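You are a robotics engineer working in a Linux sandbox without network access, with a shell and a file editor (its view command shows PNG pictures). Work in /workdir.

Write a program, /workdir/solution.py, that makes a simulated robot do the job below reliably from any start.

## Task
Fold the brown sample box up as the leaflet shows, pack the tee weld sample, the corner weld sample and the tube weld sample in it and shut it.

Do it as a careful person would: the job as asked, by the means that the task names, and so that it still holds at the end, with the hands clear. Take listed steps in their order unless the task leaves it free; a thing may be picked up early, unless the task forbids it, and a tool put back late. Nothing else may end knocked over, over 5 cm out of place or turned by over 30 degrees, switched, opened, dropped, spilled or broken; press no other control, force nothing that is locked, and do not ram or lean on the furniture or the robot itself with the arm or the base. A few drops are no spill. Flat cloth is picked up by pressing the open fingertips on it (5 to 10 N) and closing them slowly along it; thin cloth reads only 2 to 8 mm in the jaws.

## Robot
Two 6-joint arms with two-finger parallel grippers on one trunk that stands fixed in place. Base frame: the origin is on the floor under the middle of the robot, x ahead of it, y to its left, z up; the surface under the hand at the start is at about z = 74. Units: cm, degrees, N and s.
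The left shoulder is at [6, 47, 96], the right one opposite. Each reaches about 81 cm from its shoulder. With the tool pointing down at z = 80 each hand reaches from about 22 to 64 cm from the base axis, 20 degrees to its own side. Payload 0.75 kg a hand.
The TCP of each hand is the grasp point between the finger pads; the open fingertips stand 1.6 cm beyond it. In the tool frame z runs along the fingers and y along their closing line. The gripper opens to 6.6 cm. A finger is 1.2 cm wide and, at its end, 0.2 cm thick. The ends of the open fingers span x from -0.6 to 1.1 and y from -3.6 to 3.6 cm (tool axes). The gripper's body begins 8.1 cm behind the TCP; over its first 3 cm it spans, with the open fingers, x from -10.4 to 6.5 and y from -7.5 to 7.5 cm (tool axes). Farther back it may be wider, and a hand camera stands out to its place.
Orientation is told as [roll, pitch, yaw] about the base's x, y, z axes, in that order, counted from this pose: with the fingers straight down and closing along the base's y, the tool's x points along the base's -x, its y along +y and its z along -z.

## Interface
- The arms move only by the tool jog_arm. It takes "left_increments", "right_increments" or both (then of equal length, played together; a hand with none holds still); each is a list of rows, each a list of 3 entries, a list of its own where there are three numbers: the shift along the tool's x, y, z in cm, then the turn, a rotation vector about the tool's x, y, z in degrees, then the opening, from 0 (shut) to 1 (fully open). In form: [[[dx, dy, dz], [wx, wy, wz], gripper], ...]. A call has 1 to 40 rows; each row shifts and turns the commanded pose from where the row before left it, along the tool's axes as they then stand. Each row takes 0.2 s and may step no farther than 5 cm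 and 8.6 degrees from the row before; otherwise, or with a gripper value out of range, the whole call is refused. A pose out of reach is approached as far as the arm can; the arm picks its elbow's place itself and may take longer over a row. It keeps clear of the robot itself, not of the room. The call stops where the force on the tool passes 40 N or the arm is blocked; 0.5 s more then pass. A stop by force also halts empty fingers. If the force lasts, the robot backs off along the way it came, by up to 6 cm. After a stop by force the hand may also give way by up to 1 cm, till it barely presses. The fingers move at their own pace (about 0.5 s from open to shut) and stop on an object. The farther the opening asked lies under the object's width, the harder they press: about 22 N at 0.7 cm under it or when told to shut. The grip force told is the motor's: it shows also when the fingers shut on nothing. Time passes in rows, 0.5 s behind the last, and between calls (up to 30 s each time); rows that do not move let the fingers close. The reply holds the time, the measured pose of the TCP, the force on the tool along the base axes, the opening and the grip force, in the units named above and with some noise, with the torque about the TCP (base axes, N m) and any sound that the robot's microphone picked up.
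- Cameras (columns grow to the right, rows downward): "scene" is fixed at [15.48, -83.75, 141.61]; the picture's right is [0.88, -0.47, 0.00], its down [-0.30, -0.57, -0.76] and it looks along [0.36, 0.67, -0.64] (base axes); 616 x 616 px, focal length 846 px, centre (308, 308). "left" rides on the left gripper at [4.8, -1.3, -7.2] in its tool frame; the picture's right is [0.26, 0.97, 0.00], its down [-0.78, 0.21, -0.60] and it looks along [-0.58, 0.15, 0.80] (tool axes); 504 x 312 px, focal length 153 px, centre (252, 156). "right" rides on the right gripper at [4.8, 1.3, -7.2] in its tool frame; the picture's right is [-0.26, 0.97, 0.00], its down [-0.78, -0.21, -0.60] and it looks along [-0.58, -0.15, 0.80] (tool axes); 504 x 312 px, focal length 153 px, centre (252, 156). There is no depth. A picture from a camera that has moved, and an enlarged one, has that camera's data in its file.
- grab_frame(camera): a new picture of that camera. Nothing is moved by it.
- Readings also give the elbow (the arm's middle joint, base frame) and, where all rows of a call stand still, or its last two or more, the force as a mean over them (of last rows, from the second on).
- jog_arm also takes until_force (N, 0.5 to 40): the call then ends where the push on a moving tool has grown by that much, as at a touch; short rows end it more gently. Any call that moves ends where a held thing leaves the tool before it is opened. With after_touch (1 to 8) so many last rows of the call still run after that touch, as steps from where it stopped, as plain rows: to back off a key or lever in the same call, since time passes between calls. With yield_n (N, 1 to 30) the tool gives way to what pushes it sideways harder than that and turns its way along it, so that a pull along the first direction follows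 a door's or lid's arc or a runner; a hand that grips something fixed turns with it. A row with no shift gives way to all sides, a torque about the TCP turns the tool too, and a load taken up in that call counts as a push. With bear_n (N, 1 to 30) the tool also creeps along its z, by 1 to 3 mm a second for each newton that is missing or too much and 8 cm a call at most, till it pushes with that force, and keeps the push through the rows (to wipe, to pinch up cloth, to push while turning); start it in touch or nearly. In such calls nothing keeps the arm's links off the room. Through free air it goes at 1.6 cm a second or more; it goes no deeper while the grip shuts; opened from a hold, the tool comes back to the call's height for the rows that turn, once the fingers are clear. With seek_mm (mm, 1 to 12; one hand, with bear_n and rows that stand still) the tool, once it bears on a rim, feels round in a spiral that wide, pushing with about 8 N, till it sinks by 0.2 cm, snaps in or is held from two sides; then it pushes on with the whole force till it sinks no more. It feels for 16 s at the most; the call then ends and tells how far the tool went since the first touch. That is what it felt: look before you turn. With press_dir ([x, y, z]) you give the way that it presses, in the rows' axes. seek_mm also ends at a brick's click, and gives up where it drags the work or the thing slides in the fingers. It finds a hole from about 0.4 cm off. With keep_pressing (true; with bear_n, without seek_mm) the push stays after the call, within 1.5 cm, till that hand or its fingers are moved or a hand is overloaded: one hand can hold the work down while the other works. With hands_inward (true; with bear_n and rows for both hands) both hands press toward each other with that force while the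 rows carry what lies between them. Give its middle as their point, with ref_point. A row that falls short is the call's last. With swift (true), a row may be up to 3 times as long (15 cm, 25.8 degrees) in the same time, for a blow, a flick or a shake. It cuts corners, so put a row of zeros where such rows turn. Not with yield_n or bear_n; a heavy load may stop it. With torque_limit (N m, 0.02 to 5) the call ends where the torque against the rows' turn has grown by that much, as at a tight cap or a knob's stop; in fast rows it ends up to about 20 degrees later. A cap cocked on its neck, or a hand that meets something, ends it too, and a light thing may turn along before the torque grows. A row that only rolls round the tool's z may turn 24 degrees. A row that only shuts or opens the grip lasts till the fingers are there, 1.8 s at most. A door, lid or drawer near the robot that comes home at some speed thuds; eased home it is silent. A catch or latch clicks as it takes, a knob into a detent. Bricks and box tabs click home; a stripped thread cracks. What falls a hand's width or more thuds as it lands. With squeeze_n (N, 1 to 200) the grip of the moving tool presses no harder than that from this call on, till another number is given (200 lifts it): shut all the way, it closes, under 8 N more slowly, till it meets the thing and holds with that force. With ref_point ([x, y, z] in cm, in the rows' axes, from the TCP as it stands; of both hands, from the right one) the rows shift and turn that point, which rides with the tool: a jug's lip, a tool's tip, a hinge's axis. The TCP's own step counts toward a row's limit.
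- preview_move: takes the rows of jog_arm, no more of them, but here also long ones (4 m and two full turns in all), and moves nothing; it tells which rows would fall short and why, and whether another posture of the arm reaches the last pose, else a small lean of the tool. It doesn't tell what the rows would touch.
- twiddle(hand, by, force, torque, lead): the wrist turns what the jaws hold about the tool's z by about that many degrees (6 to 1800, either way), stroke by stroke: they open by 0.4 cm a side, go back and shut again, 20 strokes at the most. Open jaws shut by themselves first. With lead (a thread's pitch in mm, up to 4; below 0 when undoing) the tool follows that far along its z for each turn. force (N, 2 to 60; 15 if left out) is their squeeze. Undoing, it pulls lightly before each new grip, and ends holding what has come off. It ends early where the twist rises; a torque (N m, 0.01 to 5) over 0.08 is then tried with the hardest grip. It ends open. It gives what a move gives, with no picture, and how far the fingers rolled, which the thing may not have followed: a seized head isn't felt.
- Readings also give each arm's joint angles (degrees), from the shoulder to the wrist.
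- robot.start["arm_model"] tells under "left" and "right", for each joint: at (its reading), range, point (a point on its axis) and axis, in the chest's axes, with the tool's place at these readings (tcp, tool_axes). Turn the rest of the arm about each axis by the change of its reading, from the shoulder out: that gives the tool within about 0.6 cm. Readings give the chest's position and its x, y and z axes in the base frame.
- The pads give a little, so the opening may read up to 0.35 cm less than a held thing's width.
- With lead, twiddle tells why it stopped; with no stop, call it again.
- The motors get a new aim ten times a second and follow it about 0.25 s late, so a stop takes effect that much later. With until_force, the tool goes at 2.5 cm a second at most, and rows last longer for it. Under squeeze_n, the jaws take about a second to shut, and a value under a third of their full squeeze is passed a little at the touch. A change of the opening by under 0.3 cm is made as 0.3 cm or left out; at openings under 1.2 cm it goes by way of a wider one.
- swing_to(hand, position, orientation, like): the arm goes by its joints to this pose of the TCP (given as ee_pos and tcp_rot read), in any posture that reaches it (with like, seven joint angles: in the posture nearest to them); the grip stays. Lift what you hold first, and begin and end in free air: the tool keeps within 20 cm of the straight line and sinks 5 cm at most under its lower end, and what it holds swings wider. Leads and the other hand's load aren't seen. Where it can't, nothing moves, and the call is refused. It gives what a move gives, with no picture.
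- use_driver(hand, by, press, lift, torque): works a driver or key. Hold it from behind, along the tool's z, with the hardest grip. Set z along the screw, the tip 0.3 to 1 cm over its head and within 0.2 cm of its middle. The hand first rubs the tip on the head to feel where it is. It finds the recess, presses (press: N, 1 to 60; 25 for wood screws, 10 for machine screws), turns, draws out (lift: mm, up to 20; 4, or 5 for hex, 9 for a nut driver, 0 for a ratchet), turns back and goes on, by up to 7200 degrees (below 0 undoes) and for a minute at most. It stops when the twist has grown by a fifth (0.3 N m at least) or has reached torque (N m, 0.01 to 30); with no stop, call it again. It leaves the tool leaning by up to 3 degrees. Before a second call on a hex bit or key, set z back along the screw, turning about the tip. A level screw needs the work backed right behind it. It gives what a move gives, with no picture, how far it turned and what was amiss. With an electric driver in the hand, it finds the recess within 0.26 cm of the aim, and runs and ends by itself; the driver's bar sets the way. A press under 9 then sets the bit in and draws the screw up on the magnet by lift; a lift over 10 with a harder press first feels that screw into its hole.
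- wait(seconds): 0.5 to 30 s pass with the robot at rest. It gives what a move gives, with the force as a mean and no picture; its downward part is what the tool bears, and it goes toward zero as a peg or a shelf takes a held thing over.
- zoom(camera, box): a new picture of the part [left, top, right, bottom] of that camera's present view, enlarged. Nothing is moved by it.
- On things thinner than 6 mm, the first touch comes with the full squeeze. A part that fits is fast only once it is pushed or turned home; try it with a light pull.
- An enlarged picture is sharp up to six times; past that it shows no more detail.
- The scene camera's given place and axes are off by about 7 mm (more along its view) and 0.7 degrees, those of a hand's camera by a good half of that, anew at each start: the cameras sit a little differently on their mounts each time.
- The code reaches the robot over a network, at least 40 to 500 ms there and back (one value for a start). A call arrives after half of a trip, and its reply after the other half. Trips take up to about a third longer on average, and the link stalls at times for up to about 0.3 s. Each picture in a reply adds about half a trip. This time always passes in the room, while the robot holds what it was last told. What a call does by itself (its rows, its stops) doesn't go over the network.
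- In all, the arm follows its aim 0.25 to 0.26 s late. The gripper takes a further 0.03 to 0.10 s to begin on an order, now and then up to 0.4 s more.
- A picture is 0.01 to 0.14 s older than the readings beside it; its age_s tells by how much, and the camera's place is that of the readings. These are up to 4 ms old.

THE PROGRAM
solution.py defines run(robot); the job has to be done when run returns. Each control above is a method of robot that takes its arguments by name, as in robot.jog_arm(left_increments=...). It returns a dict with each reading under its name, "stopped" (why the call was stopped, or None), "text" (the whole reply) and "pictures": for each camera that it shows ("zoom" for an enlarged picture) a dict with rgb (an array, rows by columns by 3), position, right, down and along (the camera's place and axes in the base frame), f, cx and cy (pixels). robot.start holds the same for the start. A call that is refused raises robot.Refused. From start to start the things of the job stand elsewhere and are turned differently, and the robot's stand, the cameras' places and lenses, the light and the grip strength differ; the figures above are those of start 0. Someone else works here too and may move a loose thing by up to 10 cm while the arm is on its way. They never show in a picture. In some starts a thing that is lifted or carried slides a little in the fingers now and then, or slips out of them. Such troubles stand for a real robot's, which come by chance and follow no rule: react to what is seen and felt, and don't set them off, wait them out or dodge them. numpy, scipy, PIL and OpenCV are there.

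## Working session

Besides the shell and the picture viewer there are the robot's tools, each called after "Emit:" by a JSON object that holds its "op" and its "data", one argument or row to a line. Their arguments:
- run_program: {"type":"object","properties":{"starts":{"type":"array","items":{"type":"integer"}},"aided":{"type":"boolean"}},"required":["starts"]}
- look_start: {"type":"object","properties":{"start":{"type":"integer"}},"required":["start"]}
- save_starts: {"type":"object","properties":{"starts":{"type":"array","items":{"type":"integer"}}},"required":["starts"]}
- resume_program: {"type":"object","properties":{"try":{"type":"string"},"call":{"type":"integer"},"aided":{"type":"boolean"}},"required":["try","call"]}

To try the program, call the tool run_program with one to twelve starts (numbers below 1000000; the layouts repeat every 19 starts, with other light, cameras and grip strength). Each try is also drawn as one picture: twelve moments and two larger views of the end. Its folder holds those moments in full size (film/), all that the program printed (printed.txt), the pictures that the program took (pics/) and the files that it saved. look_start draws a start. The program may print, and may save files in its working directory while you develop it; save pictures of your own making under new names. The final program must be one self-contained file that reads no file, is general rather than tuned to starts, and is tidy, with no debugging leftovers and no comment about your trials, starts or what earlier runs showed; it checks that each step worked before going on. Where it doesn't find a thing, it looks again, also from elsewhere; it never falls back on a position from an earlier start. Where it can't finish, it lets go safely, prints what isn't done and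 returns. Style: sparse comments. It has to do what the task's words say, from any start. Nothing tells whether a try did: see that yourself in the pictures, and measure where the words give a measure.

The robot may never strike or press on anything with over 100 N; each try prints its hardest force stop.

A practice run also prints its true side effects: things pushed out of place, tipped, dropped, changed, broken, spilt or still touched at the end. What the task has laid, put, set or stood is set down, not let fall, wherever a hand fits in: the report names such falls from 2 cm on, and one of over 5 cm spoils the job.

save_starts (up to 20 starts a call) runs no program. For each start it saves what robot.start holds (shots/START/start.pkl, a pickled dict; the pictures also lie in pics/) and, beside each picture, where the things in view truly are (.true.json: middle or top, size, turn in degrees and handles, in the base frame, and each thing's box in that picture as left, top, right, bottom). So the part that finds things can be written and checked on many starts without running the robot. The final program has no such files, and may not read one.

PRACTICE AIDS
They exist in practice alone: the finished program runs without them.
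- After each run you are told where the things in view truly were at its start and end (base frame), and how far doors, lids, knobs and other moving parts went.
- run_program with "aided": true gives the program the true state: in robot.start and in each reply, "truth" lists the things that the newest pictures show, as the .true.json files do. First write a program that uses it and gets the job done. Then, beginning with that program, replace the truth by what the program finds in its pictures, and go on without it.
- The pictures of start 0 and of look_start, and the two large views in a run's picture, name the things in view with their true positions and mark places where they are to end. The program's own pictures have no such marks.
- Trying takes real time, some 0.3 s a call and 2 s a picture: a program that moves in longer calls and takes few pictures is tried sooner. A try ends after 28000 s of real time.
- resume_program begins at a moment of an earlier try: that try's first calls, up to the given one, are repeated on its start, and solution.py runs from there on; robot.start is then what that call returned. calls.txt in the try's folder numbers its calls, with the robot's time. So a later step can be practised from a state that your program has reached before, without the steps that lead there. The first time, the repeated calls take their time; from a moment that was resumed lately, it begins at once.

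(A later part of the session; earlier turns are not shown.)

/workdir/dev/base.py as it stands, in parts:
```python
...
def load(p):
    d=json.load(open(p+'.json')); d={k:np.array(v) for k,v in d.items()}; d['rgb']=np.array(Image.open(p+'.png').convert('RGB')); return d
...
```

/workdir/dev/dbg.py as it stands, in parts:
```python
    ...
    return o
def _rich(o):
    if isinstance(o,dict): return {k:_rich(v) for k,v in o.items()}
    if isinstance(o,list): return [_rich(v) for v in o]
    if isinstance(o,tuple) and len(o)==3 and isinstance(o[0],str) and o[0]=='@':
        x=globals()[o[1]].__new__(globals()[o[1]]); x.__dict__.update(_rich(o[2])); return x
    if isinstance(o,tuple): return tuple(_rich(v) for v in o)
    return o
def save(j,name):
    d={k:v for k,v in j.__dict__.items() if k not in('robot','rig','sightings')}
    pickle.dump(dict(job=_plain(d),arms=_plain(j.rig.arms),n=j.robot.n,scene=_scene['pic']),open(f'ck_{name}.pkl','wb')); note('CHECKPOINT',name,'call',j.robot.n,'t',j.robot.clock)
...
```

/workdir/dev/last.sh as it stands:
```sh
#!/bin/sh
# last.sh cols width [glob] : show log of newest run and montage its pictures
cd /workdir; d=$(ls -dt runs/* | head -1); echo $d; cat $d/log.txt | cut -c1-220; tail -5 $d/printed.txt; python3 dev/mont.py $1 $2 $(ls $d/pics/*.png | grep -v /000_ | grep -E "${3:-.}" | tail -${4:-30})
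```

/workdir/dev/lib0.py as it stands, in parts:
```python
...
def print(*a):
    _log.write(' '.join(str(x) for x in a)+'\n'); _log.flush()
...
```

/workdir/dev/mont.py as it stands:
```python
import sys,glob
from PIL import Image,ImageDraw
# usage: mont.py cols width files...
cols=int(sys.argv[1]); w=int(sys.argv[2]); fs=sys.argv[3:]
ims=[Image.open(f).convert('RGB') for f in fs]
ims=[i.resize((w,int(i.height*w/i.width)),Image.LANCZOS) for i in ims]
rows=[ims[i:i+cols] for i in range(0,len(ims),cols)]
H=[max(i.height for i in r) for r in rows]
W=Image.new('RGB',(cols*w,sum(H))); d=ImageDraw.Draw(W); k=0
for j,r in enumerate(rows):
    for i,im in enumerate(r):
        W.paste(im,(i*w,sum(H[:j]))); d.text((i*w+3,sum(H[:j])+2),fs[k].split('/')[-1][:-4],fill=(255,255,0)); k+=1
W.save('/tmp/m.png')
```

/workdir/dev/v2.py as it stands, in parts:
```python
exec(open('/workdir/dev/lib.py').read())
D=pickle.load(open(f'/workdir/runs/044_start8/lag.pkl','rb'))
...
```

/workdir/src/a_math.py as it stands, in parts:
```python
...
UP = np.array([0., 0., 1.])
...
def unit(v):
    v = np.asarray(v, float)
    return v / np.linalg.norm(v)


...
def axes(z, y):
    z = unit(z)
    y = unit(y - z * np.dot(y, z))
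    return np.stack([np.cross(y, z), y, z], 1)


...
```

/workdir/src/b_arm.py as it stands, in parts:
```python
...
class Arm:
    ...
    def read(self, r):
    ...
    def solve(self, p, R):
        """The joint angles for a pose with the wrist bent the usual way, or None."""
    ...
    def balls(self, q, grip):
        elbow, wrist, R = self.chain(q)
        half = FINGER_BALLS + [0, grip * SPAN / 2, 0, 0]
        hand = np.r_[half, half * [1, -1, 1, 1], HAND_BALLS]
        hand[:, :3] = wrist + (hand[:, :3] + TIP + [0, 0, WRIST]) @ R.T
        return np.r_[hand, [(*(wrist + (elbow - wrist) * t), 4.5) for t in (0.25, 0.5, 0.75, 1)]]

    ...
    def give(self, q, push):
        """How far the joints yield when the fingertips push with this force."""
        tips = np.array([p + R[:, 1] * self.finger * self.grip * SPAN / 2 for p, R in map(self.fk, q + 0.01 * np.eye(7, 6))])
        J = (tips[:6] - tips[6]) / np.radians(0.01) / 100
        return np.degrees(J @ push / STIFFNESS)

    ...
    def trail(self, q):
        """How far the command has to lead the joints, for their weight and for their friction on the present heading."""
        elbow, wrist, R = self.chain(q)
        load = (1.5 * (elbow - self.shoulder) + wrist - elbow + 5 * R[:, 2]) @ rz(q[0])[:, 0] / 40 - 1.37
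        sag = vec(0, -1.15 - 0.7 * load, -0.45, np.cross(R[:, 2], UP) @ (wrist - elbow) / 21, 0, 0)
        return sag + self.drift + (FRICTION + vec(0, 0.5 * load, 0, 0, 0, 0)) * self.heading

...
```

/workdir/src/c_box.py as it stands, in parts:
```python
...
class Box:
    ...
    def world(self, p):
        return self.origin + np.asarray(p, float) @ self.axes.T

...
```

Emit:
{"op": "resume_program", "data": {
  "try": "059_start8",
  "call": 221,
  "aided": true
}}

```text
start 8: the program ran to its end; ended at 377 s after 16 calls; force stops 0; side effects: lab box is still touched; picture: runs/062_start8/film.png
truly, at the start (base frame, cm): brown sample box middle [36.2, -3.8, 74.1], turned -35.0 degrees; tee weld sample middle [39.6, 24.8, 75.0], turned -35.0 degrees; brown sample box inside top [36.3, -3.6, 74.3], turned -35.0 degrees; corner weld sample middle [23.7, 20.0, 75.0], turned 99.0 degrees; tube weld sample middle [62.7, -18.0, 75.0], turned 59.0 degrees; brown sample box right front ear middle [40.7, -16.5, 74.1], turned to -0.0 degrees (shut 90.0, open 0.0); brown sample box right side middle [45.2, -10.2, 74.1], turned to 0.0 degrees (shut 90.0, open 0.0); brown sample box wall top middle [30.4, -11.8, 74.1], turned to -0.0 degrees (shut 90.0, open 0.0); brown sample box front wall middle [31.7, -10.0, 74.1], turned to -0.0 degrees (shut 90.0, open 0.0); brown sample box inner wall middle [29.1, -13.7, 74.1], turned to -0.0 degrees (shut 90.0, open 0.0); brown sample box right back ear middle [49.6, -4.0, 74.1], turned to 0.0 degrees (shut 90.0, open 0.0); brown sample box left lid wing middle [36.6, 14.3, 74.1], turned to 0.0 degrees (shut 90.0, open 0.0); brown sample box left back ear middle [31.5, 8.8, 74.1], turned to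 0.0 degrees (shut 90.0, open 0.0); brown sample box back wall middle [40.6, 2.5, 74.1], turned to -0.0 degrees (shut 90.0, open 0.0); brown sample box left front ear middle [22.6, -3.7, 74.1], turned to -0.0 degrees (shut 90.0, open 0.0); brown sample box left side middle [27.1, 2.7, 74.1], turned to 0.0 degrees (shut 90.0, open 0.0)
truly, at the end (base frame, cm): brown sample box middle [36.2, -1.6, 74.1], turned -33.0 degrees; tee weld sample middle [39.6, 24.8, 75.0], turned -35.0 degrees; brown sample box inside top [36.3, -1.5, 74.3], turned -33.0 degrees; corner weld sample middle [23.7, 20.0, 75.0], turned 99.0 degrees; tube weld sample middle [62.7, -18.0, 75.0], turned 59.0 degrees; brown sample box inner wall middle [33.5, -5.8, 76.3], turned to 99.1 degrees (shut 90.0, open 0.0); brown sample box front wall middle [33.1, -6.4, 76.1], turned to 89.3 degrees (shut 90.0, open 0.0); brown sample box wall top middle [33.3, -6.1, 78.1], turned to 79.6 degrees (shut 90.0, open 0.0); brown sample box lid flap middle [47.8, 16.3, 74.2], turned to 0.0 degrees (shut 90.0, open 0.0); brown sample box back wall middle [40.3, 4.8, 74.1], turned to 0.1 degrees (shut 90.0, open 0.0); brown sample box left back ear middle [33.4, 6.9, 76.1], turned to 81.0 degrees (shut 90.0, open 0.0); brown sample box left side middle [28.5, 3.4, 76.1], turned to 88.6 degrees (shut 90.0, open 0.0); brown sample box lid middle [44.2, 10.8, 74.2], turned to 0.0 degrees (shut 90.0, open 0.0); brown sample box right back ear middle [44.8, -0.9, 76.0], turned to 92.2 degrees (shut 90.0, open 0.0); brown sample box right front ear middle [38.9, -9.7, 76.0], turned to 89.5 degrees (shut 90.0, open 0.0); brown sample box right side middle [43.8, -6.6, 76.1], turned to 91.5 degrees (shut 90.0, open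 0.0)
truly, parts that move: brown sample box right front ear turns from 90 (shut) to 0 (open) degrees: -0 at the start, -0 to 89.5 on the way, 89.5 at the end; brown sample box right side turns from 90 (shut) to 0 (open) degrees: 0 at the start, 0 to 91.5 on the way, 91.5 at the end; brown sample box wall top turns from 90 (shut) to 0 (open) degrees: -0 at the start, -0 to 80 on the way, 79.6 at the end; brown sample box front wall turns from 90 (shut) to 0 (open) degrees: -0 at the start, -0 to 89.7 on the way, 89.3 at the end; brown sample box inner wall turns from 90 (shut) to 0 (open) degrees: -0 at the start, -0 to 100.6 on the way, 99.1 at the end; brown sample box right back ear turns from 90 (shut) to 0 (open) degrees: 0 at the start, 0 to 92.2 on the way, 92.2 at the end; brown sample box left lid wing turns from 90 (shut) to 0 (open) degrees: 0 at the start, 0 to 0.4 on the way, 0.4 at the end; brown sample box left back ear turns from 90 (shut) to 0 (open) degrees: 0 at the start, 0 to 81 on the way, 81 at the end
```

```bash
cd /workdir && dev/last.sh 5 280 zoom 25 | sed 's/ls=.. rs=.. //; s/.fe=.. //g; s/fw=.. wt=.. iw=.. //'
```

```text
runs/062_start8
relook ['right'] [ 0.27 -0.03  0.07] 118 7 {}
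relook ('left', 'right') [ 0.12 -0.19  0.06] 290 6 {}
SNAP 231 t=369.8 carried lbe=81 rbe=92 box=[36.2, -1.6]-33 err [-0.1 -0.6  0.1]
CHECKPOINT carried call 231 t 369.8
share left 0 margin 1.05 hold [0.   0.5  0.62] [-0.64 -0.    0.77] [0.54 0.71 0.45]
relook ('left', 'right') [-0.29  0.37 -0.63] 116 15 {}
  TEXT right hand out of reach, approached as far as the arm can: row 5 (row 5: the arm would meet the robot's body; short by 1.3 cm and 2.0 degrees)
stopped: None
TROUBLE a hand was stopped
SNAP 237 t=376.5  lbe=81 rbe=92 box=[36.2, -1.6]-33 err [-0.4 -0.2 -0.6]
   l [ 0.38 19.88  5.38] want [ 0.38 19.88  5.38] F [-12.53   0.8    2.5 ] g 6.59 r [0.19 0.52 0.51] want [0.19 0.52 0.51] F [ 3.68 -2.84 13.2 ] g 0.0
```

View /tmp/m.png

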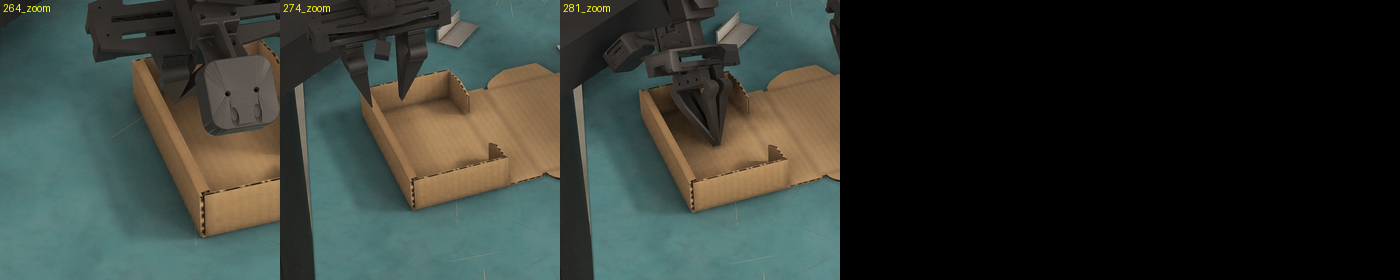

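```bash
cd /workdir && cat > dev/w2.py <<'EOF'
exec(open('/workdir/dev/lib.py').read())
src=open('/workdir/dev/dbg.py').read(); exec(src[src.index('def _rich'):src.index('def save')])
for run,Rz,Rx,p in (('062',(-.64,0,.77),(.54,.71,.45),(0,.5,.62)),('061',(-.64,0,.77),(-.54,-.71,-.45),(0,-1.5,.62))):
    d=pickle.load(open(f'/workdir/runs/{run}_start8/ck_carried.pkl','rb')); arms=_rich(d['arms']); J=_rich(d['job']); a=arms['right']; box=J['box']
    z=-unit(Rz); R=axes(z,np.cross(z,Rx)); q=a.solve(box.world(p),box.axes@R)
    print('offset',a.offset,'q',q)
    for f in (0,9,12,15,18):
        c=q-a.offset+a.give(q,-f*UP); c=c+a.trail(c); B=a.balls(c,0)[6:]
        g=np.hypot(np.maximum(B[:,0]-17.5,0),np.maximum(B[:,2]-83.5,0))-B[:,3]; print(f,g.min().round(2),g.argmin(),B[g.argmin()])
EOF
python3 dev/w2.py
```

```text
offset [-0.03  0.11  0.09 -1.72  1.46 -2.05] q [  70.68   61.53   56.38  -39.64   76.88 -107.15]
0 1.07 4 [21.77  1.28 81.92  3.2 ]
9 -0.25 4 [20.45  1.42 80.9   3.2 ]
12 -0.68 4 [20.02  1.47 80.59  3.2 ]
15 -1.11 4 [19.59  1.53 80.29  3.2 ]
18 -1.53 4 [19.17  1.59 80.    3.2 ]
offset [-0.03  0.11  0.09 -1.72  1.46 -2.05] q [ 77.49  58.38  62.14 -43.27  68.67  67.23]
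0 1.16 1 [21.96  9.49 83.12  3.3 ]
9 0.28 1 [21.08  9.13 81.49  3.3 ]
12 -0.02 1 [20.78  9.01 80.96  3.3 ]
15 -0.48 3 [19.02  2.12 78.25  2.  ]
18 -0.96 3 [18.54  2.03 77.79  2.  ]
```

```bash
cd /workdir; ls; ls src dev; wc -l src/*.py dev/*.py
```

```text
__pycache__
dev
pics
runs
shots
solution.py
src
start0
dev:
base.py
blank.py
dbg.py
e1.py
e10.py
e11.py
e2.py
e3.py
e4.py
e5.py
e6.py
e7.py
e8.py
e9.py
f1.py
f2.py
f3.py
f4.py
f5.py
fake.py
g1.py
geom.py
kin.py
last.sh
leaflets.pkl
lib.py
lib0.py
mk.sh
mock.py
mont.py
outl.py
pnp.py
rect.py
t1.py
t10.py
t11.py
t2.py
t3.py
t4.py
t5.py
t6.py
t7.py
t8.py
t9.py
top.py
u1.py
u2.py
u3.py
u4.py
u5.py
u6.py
u7.py
v1.py
v2.py
w1.py
w2.py

src:
a_math.py
b_arm.py
c_box.py
d_sight.py
e_job.py
f_fold.py
g_lid.py
    67 src/a_math.py
   239 src/b_arm.py
    94 src/c_box.py
   231 src/d_sight.py
   190 src/e_job.py
   362 src/f_fold.py
   122 src/g_lid.py
    21 dev/base.py
    12 dev/blank.py
    67 dev/dbg.py
    28 dev/e1.py
    18 dev/e10.py
    36 dev/e11.py
    13 dev/e2.py
    24 dev/e3.py
    23 dev/e4.py
    19 dev/e5.py
    15 dev/e6.py
    27 dev/e7.py
    19 dev/e8.py
    20 dev/e9.py
     9 dev/f1.py
    21 dev/f2.py
    24 dev/f3.py
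    18 dev/f4.py
    11 dev/f5.py
    25 dev/fake.py
    31 dev/g1.py
    15 dev/geom.py
    32 dev/kin.py
    21 dev/lib.py
    68 dev/lib0.py
    10 dev/mock.py
    13 dev/mont.py
    20 dev/outl.py
    43 dev/pnp.py
    26 dev/rect.py
     8 dev/t1.py
    17 dev/t10.py
    11 dev/t11.py
    22 dev/t2.py
    13 dev/t3.py
    23 dev/t4.py
    11 dev/t5.py
    37 dev/t6.py
     8 dev/t7.py
    19 dev/t8.py
    17 dev/t9.py
    15 dev/top.py
    16 dev/u1.py
    14 dev/u2.py
     8 dev/u3.py
     7 dev/u4.py
    12 dev/u5.py
    14 dev/u6.py
    13 dev/u7.py
    17 dev/v1.py
     5 dev/v2.py
    19 dev/w1.py
     9 dev/w2.py
  2369 total
```

```bash
cd /workdir; cat src/a_math.py src/b_arm.py
```

```text
import re
from itertools import product

import numpy as np
import cv2
from scipy.ndimage import distance_transform_edt, map_coordinates
from scipy.optimize import least_squares
from scipy.spatial.transform import Rotation

HANDS = ('left', 'right')
UP = np.array([0., 0., 1.])


def vec(*a):
    return np.array(a, float)


def unit(v):
    v = np.asarray(v, float)
    return v / np.linalg.norm(v)


def sin(deg):
    return np.sin(np.radians(deg))


def cos(deg):
    return np.cos(np.radians(deg))


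def turn(deg):
    return cv2.Rodrigues(np.radians(np.asarray(deg, float)))[0]


def turn_of(R):
    return np.degrees(Rotation.from_matrix(R).as_rotvec())


def wrap(deg):
    return (deg + 180) % 360 - 180


def rx(deg):
    c, s = cos(deg), sin(deg)
    return np.array([[1, 0, 0], [0, c, -s], [0, s, c]])


def ry(deg):
    c, s = cos(deg), sin(deg)
    return np.array([[c, 0, s], [0, 1, 0], [-s, 0, c]])


def rz(deg):
    c, s = cos(deg), sin(deg)
    return np.array([[c, -s, 0], [s, c, 0], [0, 0, 1]])


def axes(z, y):
    z = unit(z)
    y = unit(y - z * np.dot(y, z))
    return np.stack([np.cross(y, z), y, z], 1)


class Trouble(Exception):
    pass


# ---------------------------------------------------------------- arms

DOWN = np.diag([-1., 1., -1.])
UPPER, UPPER_BEND, FORE, WRIST = 30.59, 11.23, 30.0, 19.98
TIP = vec(0.45, 0, 1.61)
SPAN = 6.6
FRICTION = vec(0.28, 0.7, 0.55, 0.1, 0.13, 0.24)
STIFFNESS = vec(43, 265, 227, 10, 37, 10.4)
LIMITS = np.array([[-170, 170], [-100, 68], [5, 174], [-170, 170], [5, 123], [-171, 171]])
HAND_BALLS = np.array([(-0.45, 0, -11.7, 3.8), (-0.45, 4.8, -11.7, 3.3), (-0.45, -4.8, -11.7, 3.3), (4.5, 0, -9.4, 2.0),
                       (-8.7, 0, -13.2, 3.2), (-4.5, 0, -15, 2.5), (-0.45, 0, -17, 3.6), (-0.45, 0, -21.6, 3.6)])
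FINGER_BALLS = np.array([(0, 0, -1.2, 0.8), (0, 0.2, -3.2, 1.5), (-0.2, 0.6, -6.2, 2.5)])


class Arm:
    """Kinematics and state of one arm. Poses are those of the middle of the fingertips."""

    def __init__(self, name, reading):
        self.name = name
        self.side = 1 if name == 'left' else -1
        self.shoulder = np.add(reading['chest position'], reading['arm_model'][name]['point'][1])
        self.offset, self.mount = np.zeros(6), np.zeros(6)
        self.heading, self.drift = np.zeros(6), np.zeros(6)
        self.read(reading)
        picture, (p, R) = reading['pictures'][name], self.told
        self.camera = ((picture['position'] - p) @ R - TIP, R.T @ np.stack([picture[k] for k in ('right', 'down', 'along')], 1))
        self.cmd = self.told
        self.grip = min(1., self.gap / SPAN)
        self.goal = self.pose()
        self.push = np.zeros(3)
        self.bend = np.zeros(6)
        self.finger = 0

    def read(self, r):
        a, s = r[self.name + '_joint angles'], -self.side
        rough = vec(s * a[0], a[1], a[3], s * a[4], a[5], s * a[6])
        R = Rotation.from_euler('xyz', r[self.name + '_tcp_rot'], degrees=True).as_matrix() @ DOWN
        self.told = (vec(*r[self.name + '_ee_pos']), R)
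        fine = self.ik(self.told[0] + R @ TIP, R, rough)
        self.q = fine if fine is not None and np.abs(fine - rough).max() < 0.4 else rough
        self.gap = r[self.name + '_finger_gap']
        self.force = vec(*r[self.name + '_wrist_force'])

    def chain(self, q):
        A = rz(q[0])
        elbow = self.shoulder + A @ ry(q[1] + UPPER_BEND)[:, 2] * UPPER
        F = A @ ry(q[1] + q[2] - 90)
        return elbow, elbow + F[:, 0] * FORE, F @ rx(q[3]) @ ry(q[4]) @ rx(q[5]) @ ry(90)

    def fk(self, q):
        _, wrist, R = self.chain(q)
        return wrist + R @ (TIP + [0, 0, WRIST]), R

    def ik(self, p, R, near):
        d = p - R @ (TIP + [0, 0, WRIST]) - self.shoulder
        r, far = np.hypot(d[0], d[1]), np.linalg.norm(d)
        if not 8 < far < UPPER + FORE - 0.1:
            return None
        waist = np.degrees(np.arctan2(d[1], d[0]))
        upper = np.degrees(np.arctan2(r, d[2]) - np.arccos((UPPER**2 + far**2 - FORE**2) / (2 * UPPER * far)))
        bend = 180 - np.degrees(np.arccos((UPPER**2 + FORE**2 - far**2) / (2 * UPPER * FORE)))
        M = (rz(waist) @ ry(upper + bend - 90)).T @ R @ ry(-90)
        options = []
        for s in (1, -1):
            w = np.degrees([np.arctan2(s * M[1, 0], -s * M[2, 0]), s * np.arccos(np.clip(M[0, 0], -1, 1)),
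                            np.arctan2(s * M[0, 1], s * M[0, 2])])
            options.append(np.r_[waist, upper - UPPER_BEND, bend + UPPER_BEND, near[3:] + wrap(w - near[3:])])
        return min(options, key=lambda q: np.abs(q - near).sum())

    def solve(self, p, R):
        """The joint angles for a pose with the wrist bent the usual way, or None."""
        q = self.ik(p, R, vec(0, 0, 0, 0, 400, 0))
        if q is not None:
            q = wrap(q)
            if q[4] < 0:
                q[3:] = wrap(q[3] + 180), -q[4], wrap(q[5] + 180)
        return q

    def ease(self, q):
        """How many degrees a posture stays away from the joints' ends and from a stretched arm or wrist."""
        return -99 if q is None else min((q - LIMITS[:, 0]).min(), (LIMITS[:, 1] - q).min(), q[2] - 25, q[4] - 12)

    def balls(self, q, grip):
        elbow, wrist, R = self.chain(q)
        half = FINGER_BALLS + [0, grip * SPAN / 2, 0, 0]
        hand = np.r_[half, half * [1, -1, 1, 1], HAND_BALLS]
        hand[:, :3] = wrist + (hand[:, :3] + TIP + [0, 0, WRIST]) @ R.T
        return np.r_[hand, [(*(wrist + (elbow - wrist) * t), 4.5) for t in (0.25, 0.5, 0.75, 1)]]

    def pose(self):
        return self.fk(self.q + self.offset)

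    def give(self, q, push):
        """How far the joints yield when the fingertips push with this force."""
        tips = np.array([p + R[:, 1] * self.finger * self.grip * SPAN / 2 for p, R in map(self.fk, q + 0.01 * np.eye(7, 6))])
        J = (tips[:6] - tips[6]) / np.radians(0.01) / 100
        return np.degrees(J @ push / STIFFNESS)

    def spring(self, push):
        """How far this push would move the fingertips if nothing stood against it."""
        q = self.q + self.offset
        return (self.fk(q + 0.1 * self.give(q, push))[0] - self.fk(q)[0]) * 10

    def trail(self, q):
        """How far the command has to lead the joints, for their weight and for their friction on the present heading."""
        elbow, wrist, R = self.chain(q)
        load = (1.5 * (elbow - self.shoulder) + wrist - elbow + 5 * R[:, 2]) @ rz(q[0])[:, 0] / 40 - 1.37
        sag = vec(0, -1.15 - 0.7 * load, -0.45, np.cross(R[:, 2], UP) @ (wrist - elbow) / 21, 0, 0)
        return sag + self.drift + (FRICTION + vec(0, 0.5 * load, 0, 0, 0, 0)) * self.heading

    def orders(self, path, gently=False):
        """The poses to command for a path, with the joints' sag, friction and give made up for."""
        q, out = self.q, []
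        for p, R, grip, push in path:
            want = self.ik(p, R, q + self.offset)
            if want is None:
                raise Trouble('the %s hand cannot reach %s' % (self.name, np.round(p)))
            bend = self.give(want, push) if push.any() else np.zeros(6)
            want = want - self.offset
            drive = want - q + (bend - self.bend) * (np.abs(want - q) < 0.03) * ((FRICTION < 0.3) | (np.linalg.norm(push) > 8))
            swing = 0.25 if gently else 2
            self.heading = np.clip(self.heading + np.clip(drive / 0.06, -swing, swing), -1, 1)
            q, self.bend, self.push, self.goal, self.grip = want, bend, push, (p, R), grip
            P, Q = self.fk(q + bend + self.trail(q))
            out.append((P - Q @ TIP, Q, grip))
        return out

    def rows(self, orders):
        out = []
        for P, Q, grip in orders:
            p, R = self.cmd
            out.append([(R.T @ (P - p)).tolist(), turn_of(R.T @ Q).tolist(), float(grip)])
            self.cmd = (P, Q)
        return out

    def resume(self):
        self.cmd, self.goal, self.heading = self.told, self.pose(), np.zeros(6)
        self.push, self.bend = np.zeros(3), np.zeros(6)

    def lag(self):
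        q = self.ik(self.cmd[0] + self.cmd[1] @ TIP, self.cmd[1], self.q)
        return np.zeros(6) if q is None else q - self.q

    def learn_sag(self, before):
        moved = (np.abs(self.q - before) > 1.0) & (np.abs(self.heading) > 0.99)
        self.drift = self.drift + 0.4 * moved * np.clip(self.lag() - self.trail(self.q), -1, 1)


class Rig:
    def __init__(self, robot):
        self.robot = robot
        self.arms = {h: Arm(h, robot.start) for h in HANDS}
        self.reply, self.heard = robot.start, ''

    def __getitem__(self, hand):
        return self.arms[hand]

    def take(self, reply):
        self.reply = reply
        self.heard += ' '.join(re.findall(r'heard:(.*)', reply['text']))
        for arm in self.arms.values():
            arm.read(reply)

    def move(self, ways, step=1.5, spin=6., free=False, rest=0, **options):
        """Moves the hands together through their waypoints (p, R, opening, push); None keeps a value."""
        last = {h: (*self[h].goal, self[h].grip, self[h].push) for h in ways}
        paths = {h: [] for h in ways}
        for k in range(max(map(len, ways.values()))):
            ends, n = {}, 1
            for h, way in ways.items():
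                point = tuple(way[k]) if k < len(way) else ()
                ends[h] = [old if new is None else new for old, new in zip(last[h], (point + (None,) * 4))]
                n = max(n, int(np.ceil(max(np.linalg.norm(ends[h][0] - last[h][0]) / step,
                                           np.linalg.norm(turn_of(last[h][1].T @ ends[h][1])) / spin,
                                           np.linalg.norm(ends[h][3] - last[h][3]) / 3))))
            for h, (P, Q, G, F) in ends.items():
                p, R, g, f = last[h]
                w = turn_of(R.T @ Q)
                paths[h] += [(p + (P - p) * t, R @ turn(w * t), g + (G - g) * t, f + (F - f) * t)
                             for t in np.arange(1, n + 1) / n]
                last[h] = (P, Q, G, F)
        return self.play({h: path + path[-1:] * rest for h, path in paths.items()}, free, **options)

    def play(self, paths, free=False, gently=False, **options):
        before = {h: self[h].q for h in paths}
        orders = {h: self[h].orders(path, gently) for h, path in paths.items()}
        while any(orders.values()):
            standing = {h: (*self[h].cmd, self[h].grip) for h in HANDS}
            self.take(self.robot.jog_arm(**{h + '_increments': self[h].rows(todo[:40]) for h, todo in orders.items()}, **options))
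            stop = self.reply['stopped']
            if stop and 'left the tool' in stop:
                note('  go on:', stop[:60])
                orders = self.catch_up(orders, standing, int(re.search(r'row (\d+)', stop).group(1)) - 1)
            elif stop or 'out of reach' in self.reply['text']:
                note('stopped:', stop)
                for arm in self.arms.values():
                    arm.resume()
                raise Trouble('a hand was stopped')
            else:
                orders = {h: todo[40:] for h, todo in orders.items()}
        for h in paths if free else ():
            self[h].learn_sag(before[h])

    def catch_up(self, orders, standing, done):
        """The orders left after a stop, which has set both commands to the measured poses."""
        count = len(next(iter(orders.values()))) - done
        rest = {h: orders[h][done:] if h in orders else [standing[h]] * count for h in HANDS}
        for h, todo in rest.items():
            (p, R), (P, Q, grip) = self[h].told, todo[0]
            self[h].cmd = (p, R)
            todo[:0] = [(p + (P - p) * t, R @ turn(turn_of(R.T @ Q) * t), grip) for t in (0.25, 0.5, 0.75)]
        return rest

    def swing(self, hand, p, R):
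        arm = self[hand]
        q = arm.ik(p, R, arm.q + arm.offset)
        if q is None:
            raise Trouble('the %s hand cannot reach %s' % (hand, np.round(p)))
        P, Q = arm.fk(q - arm.offset)
        P, s = P - Q @ TIP, -arm.side
        rpy = Rotation.from_matrix(Q @ DOWN.T).as_euler('xyz', degrees=True)
        self.take(self.robot.swing_to(hand=hand, position=P.tolist(), orientation=rpy.tolist(),
                                      like=[s * q[0], q[1], 0., q[2], s * q[3], q[4], s * q[5]]))
        arm.resume()
        if not self.reply['stopped']:
            arm.cmd, arm.goal = (P, Q), (p, R)

    def settle(self, hands, within=0.12):
        for _ in range(3):
            off = [h for h in hands if np.linalg.norm(self[h].pose()[0] - self[h].goal[0]) > within]
            if not off:
                break
            for h in off:
                arm = self[h]
                miss = arm.ik(*arm.goal, arm.q + arm.offset) - arm.offset - arm.q
                arm.drift = arm.drift + 0.5 * np.clip(miss, -0.6, 0.6) * (miss * arm.heading > 0)
            self.move({h: [()] for h in off})
```

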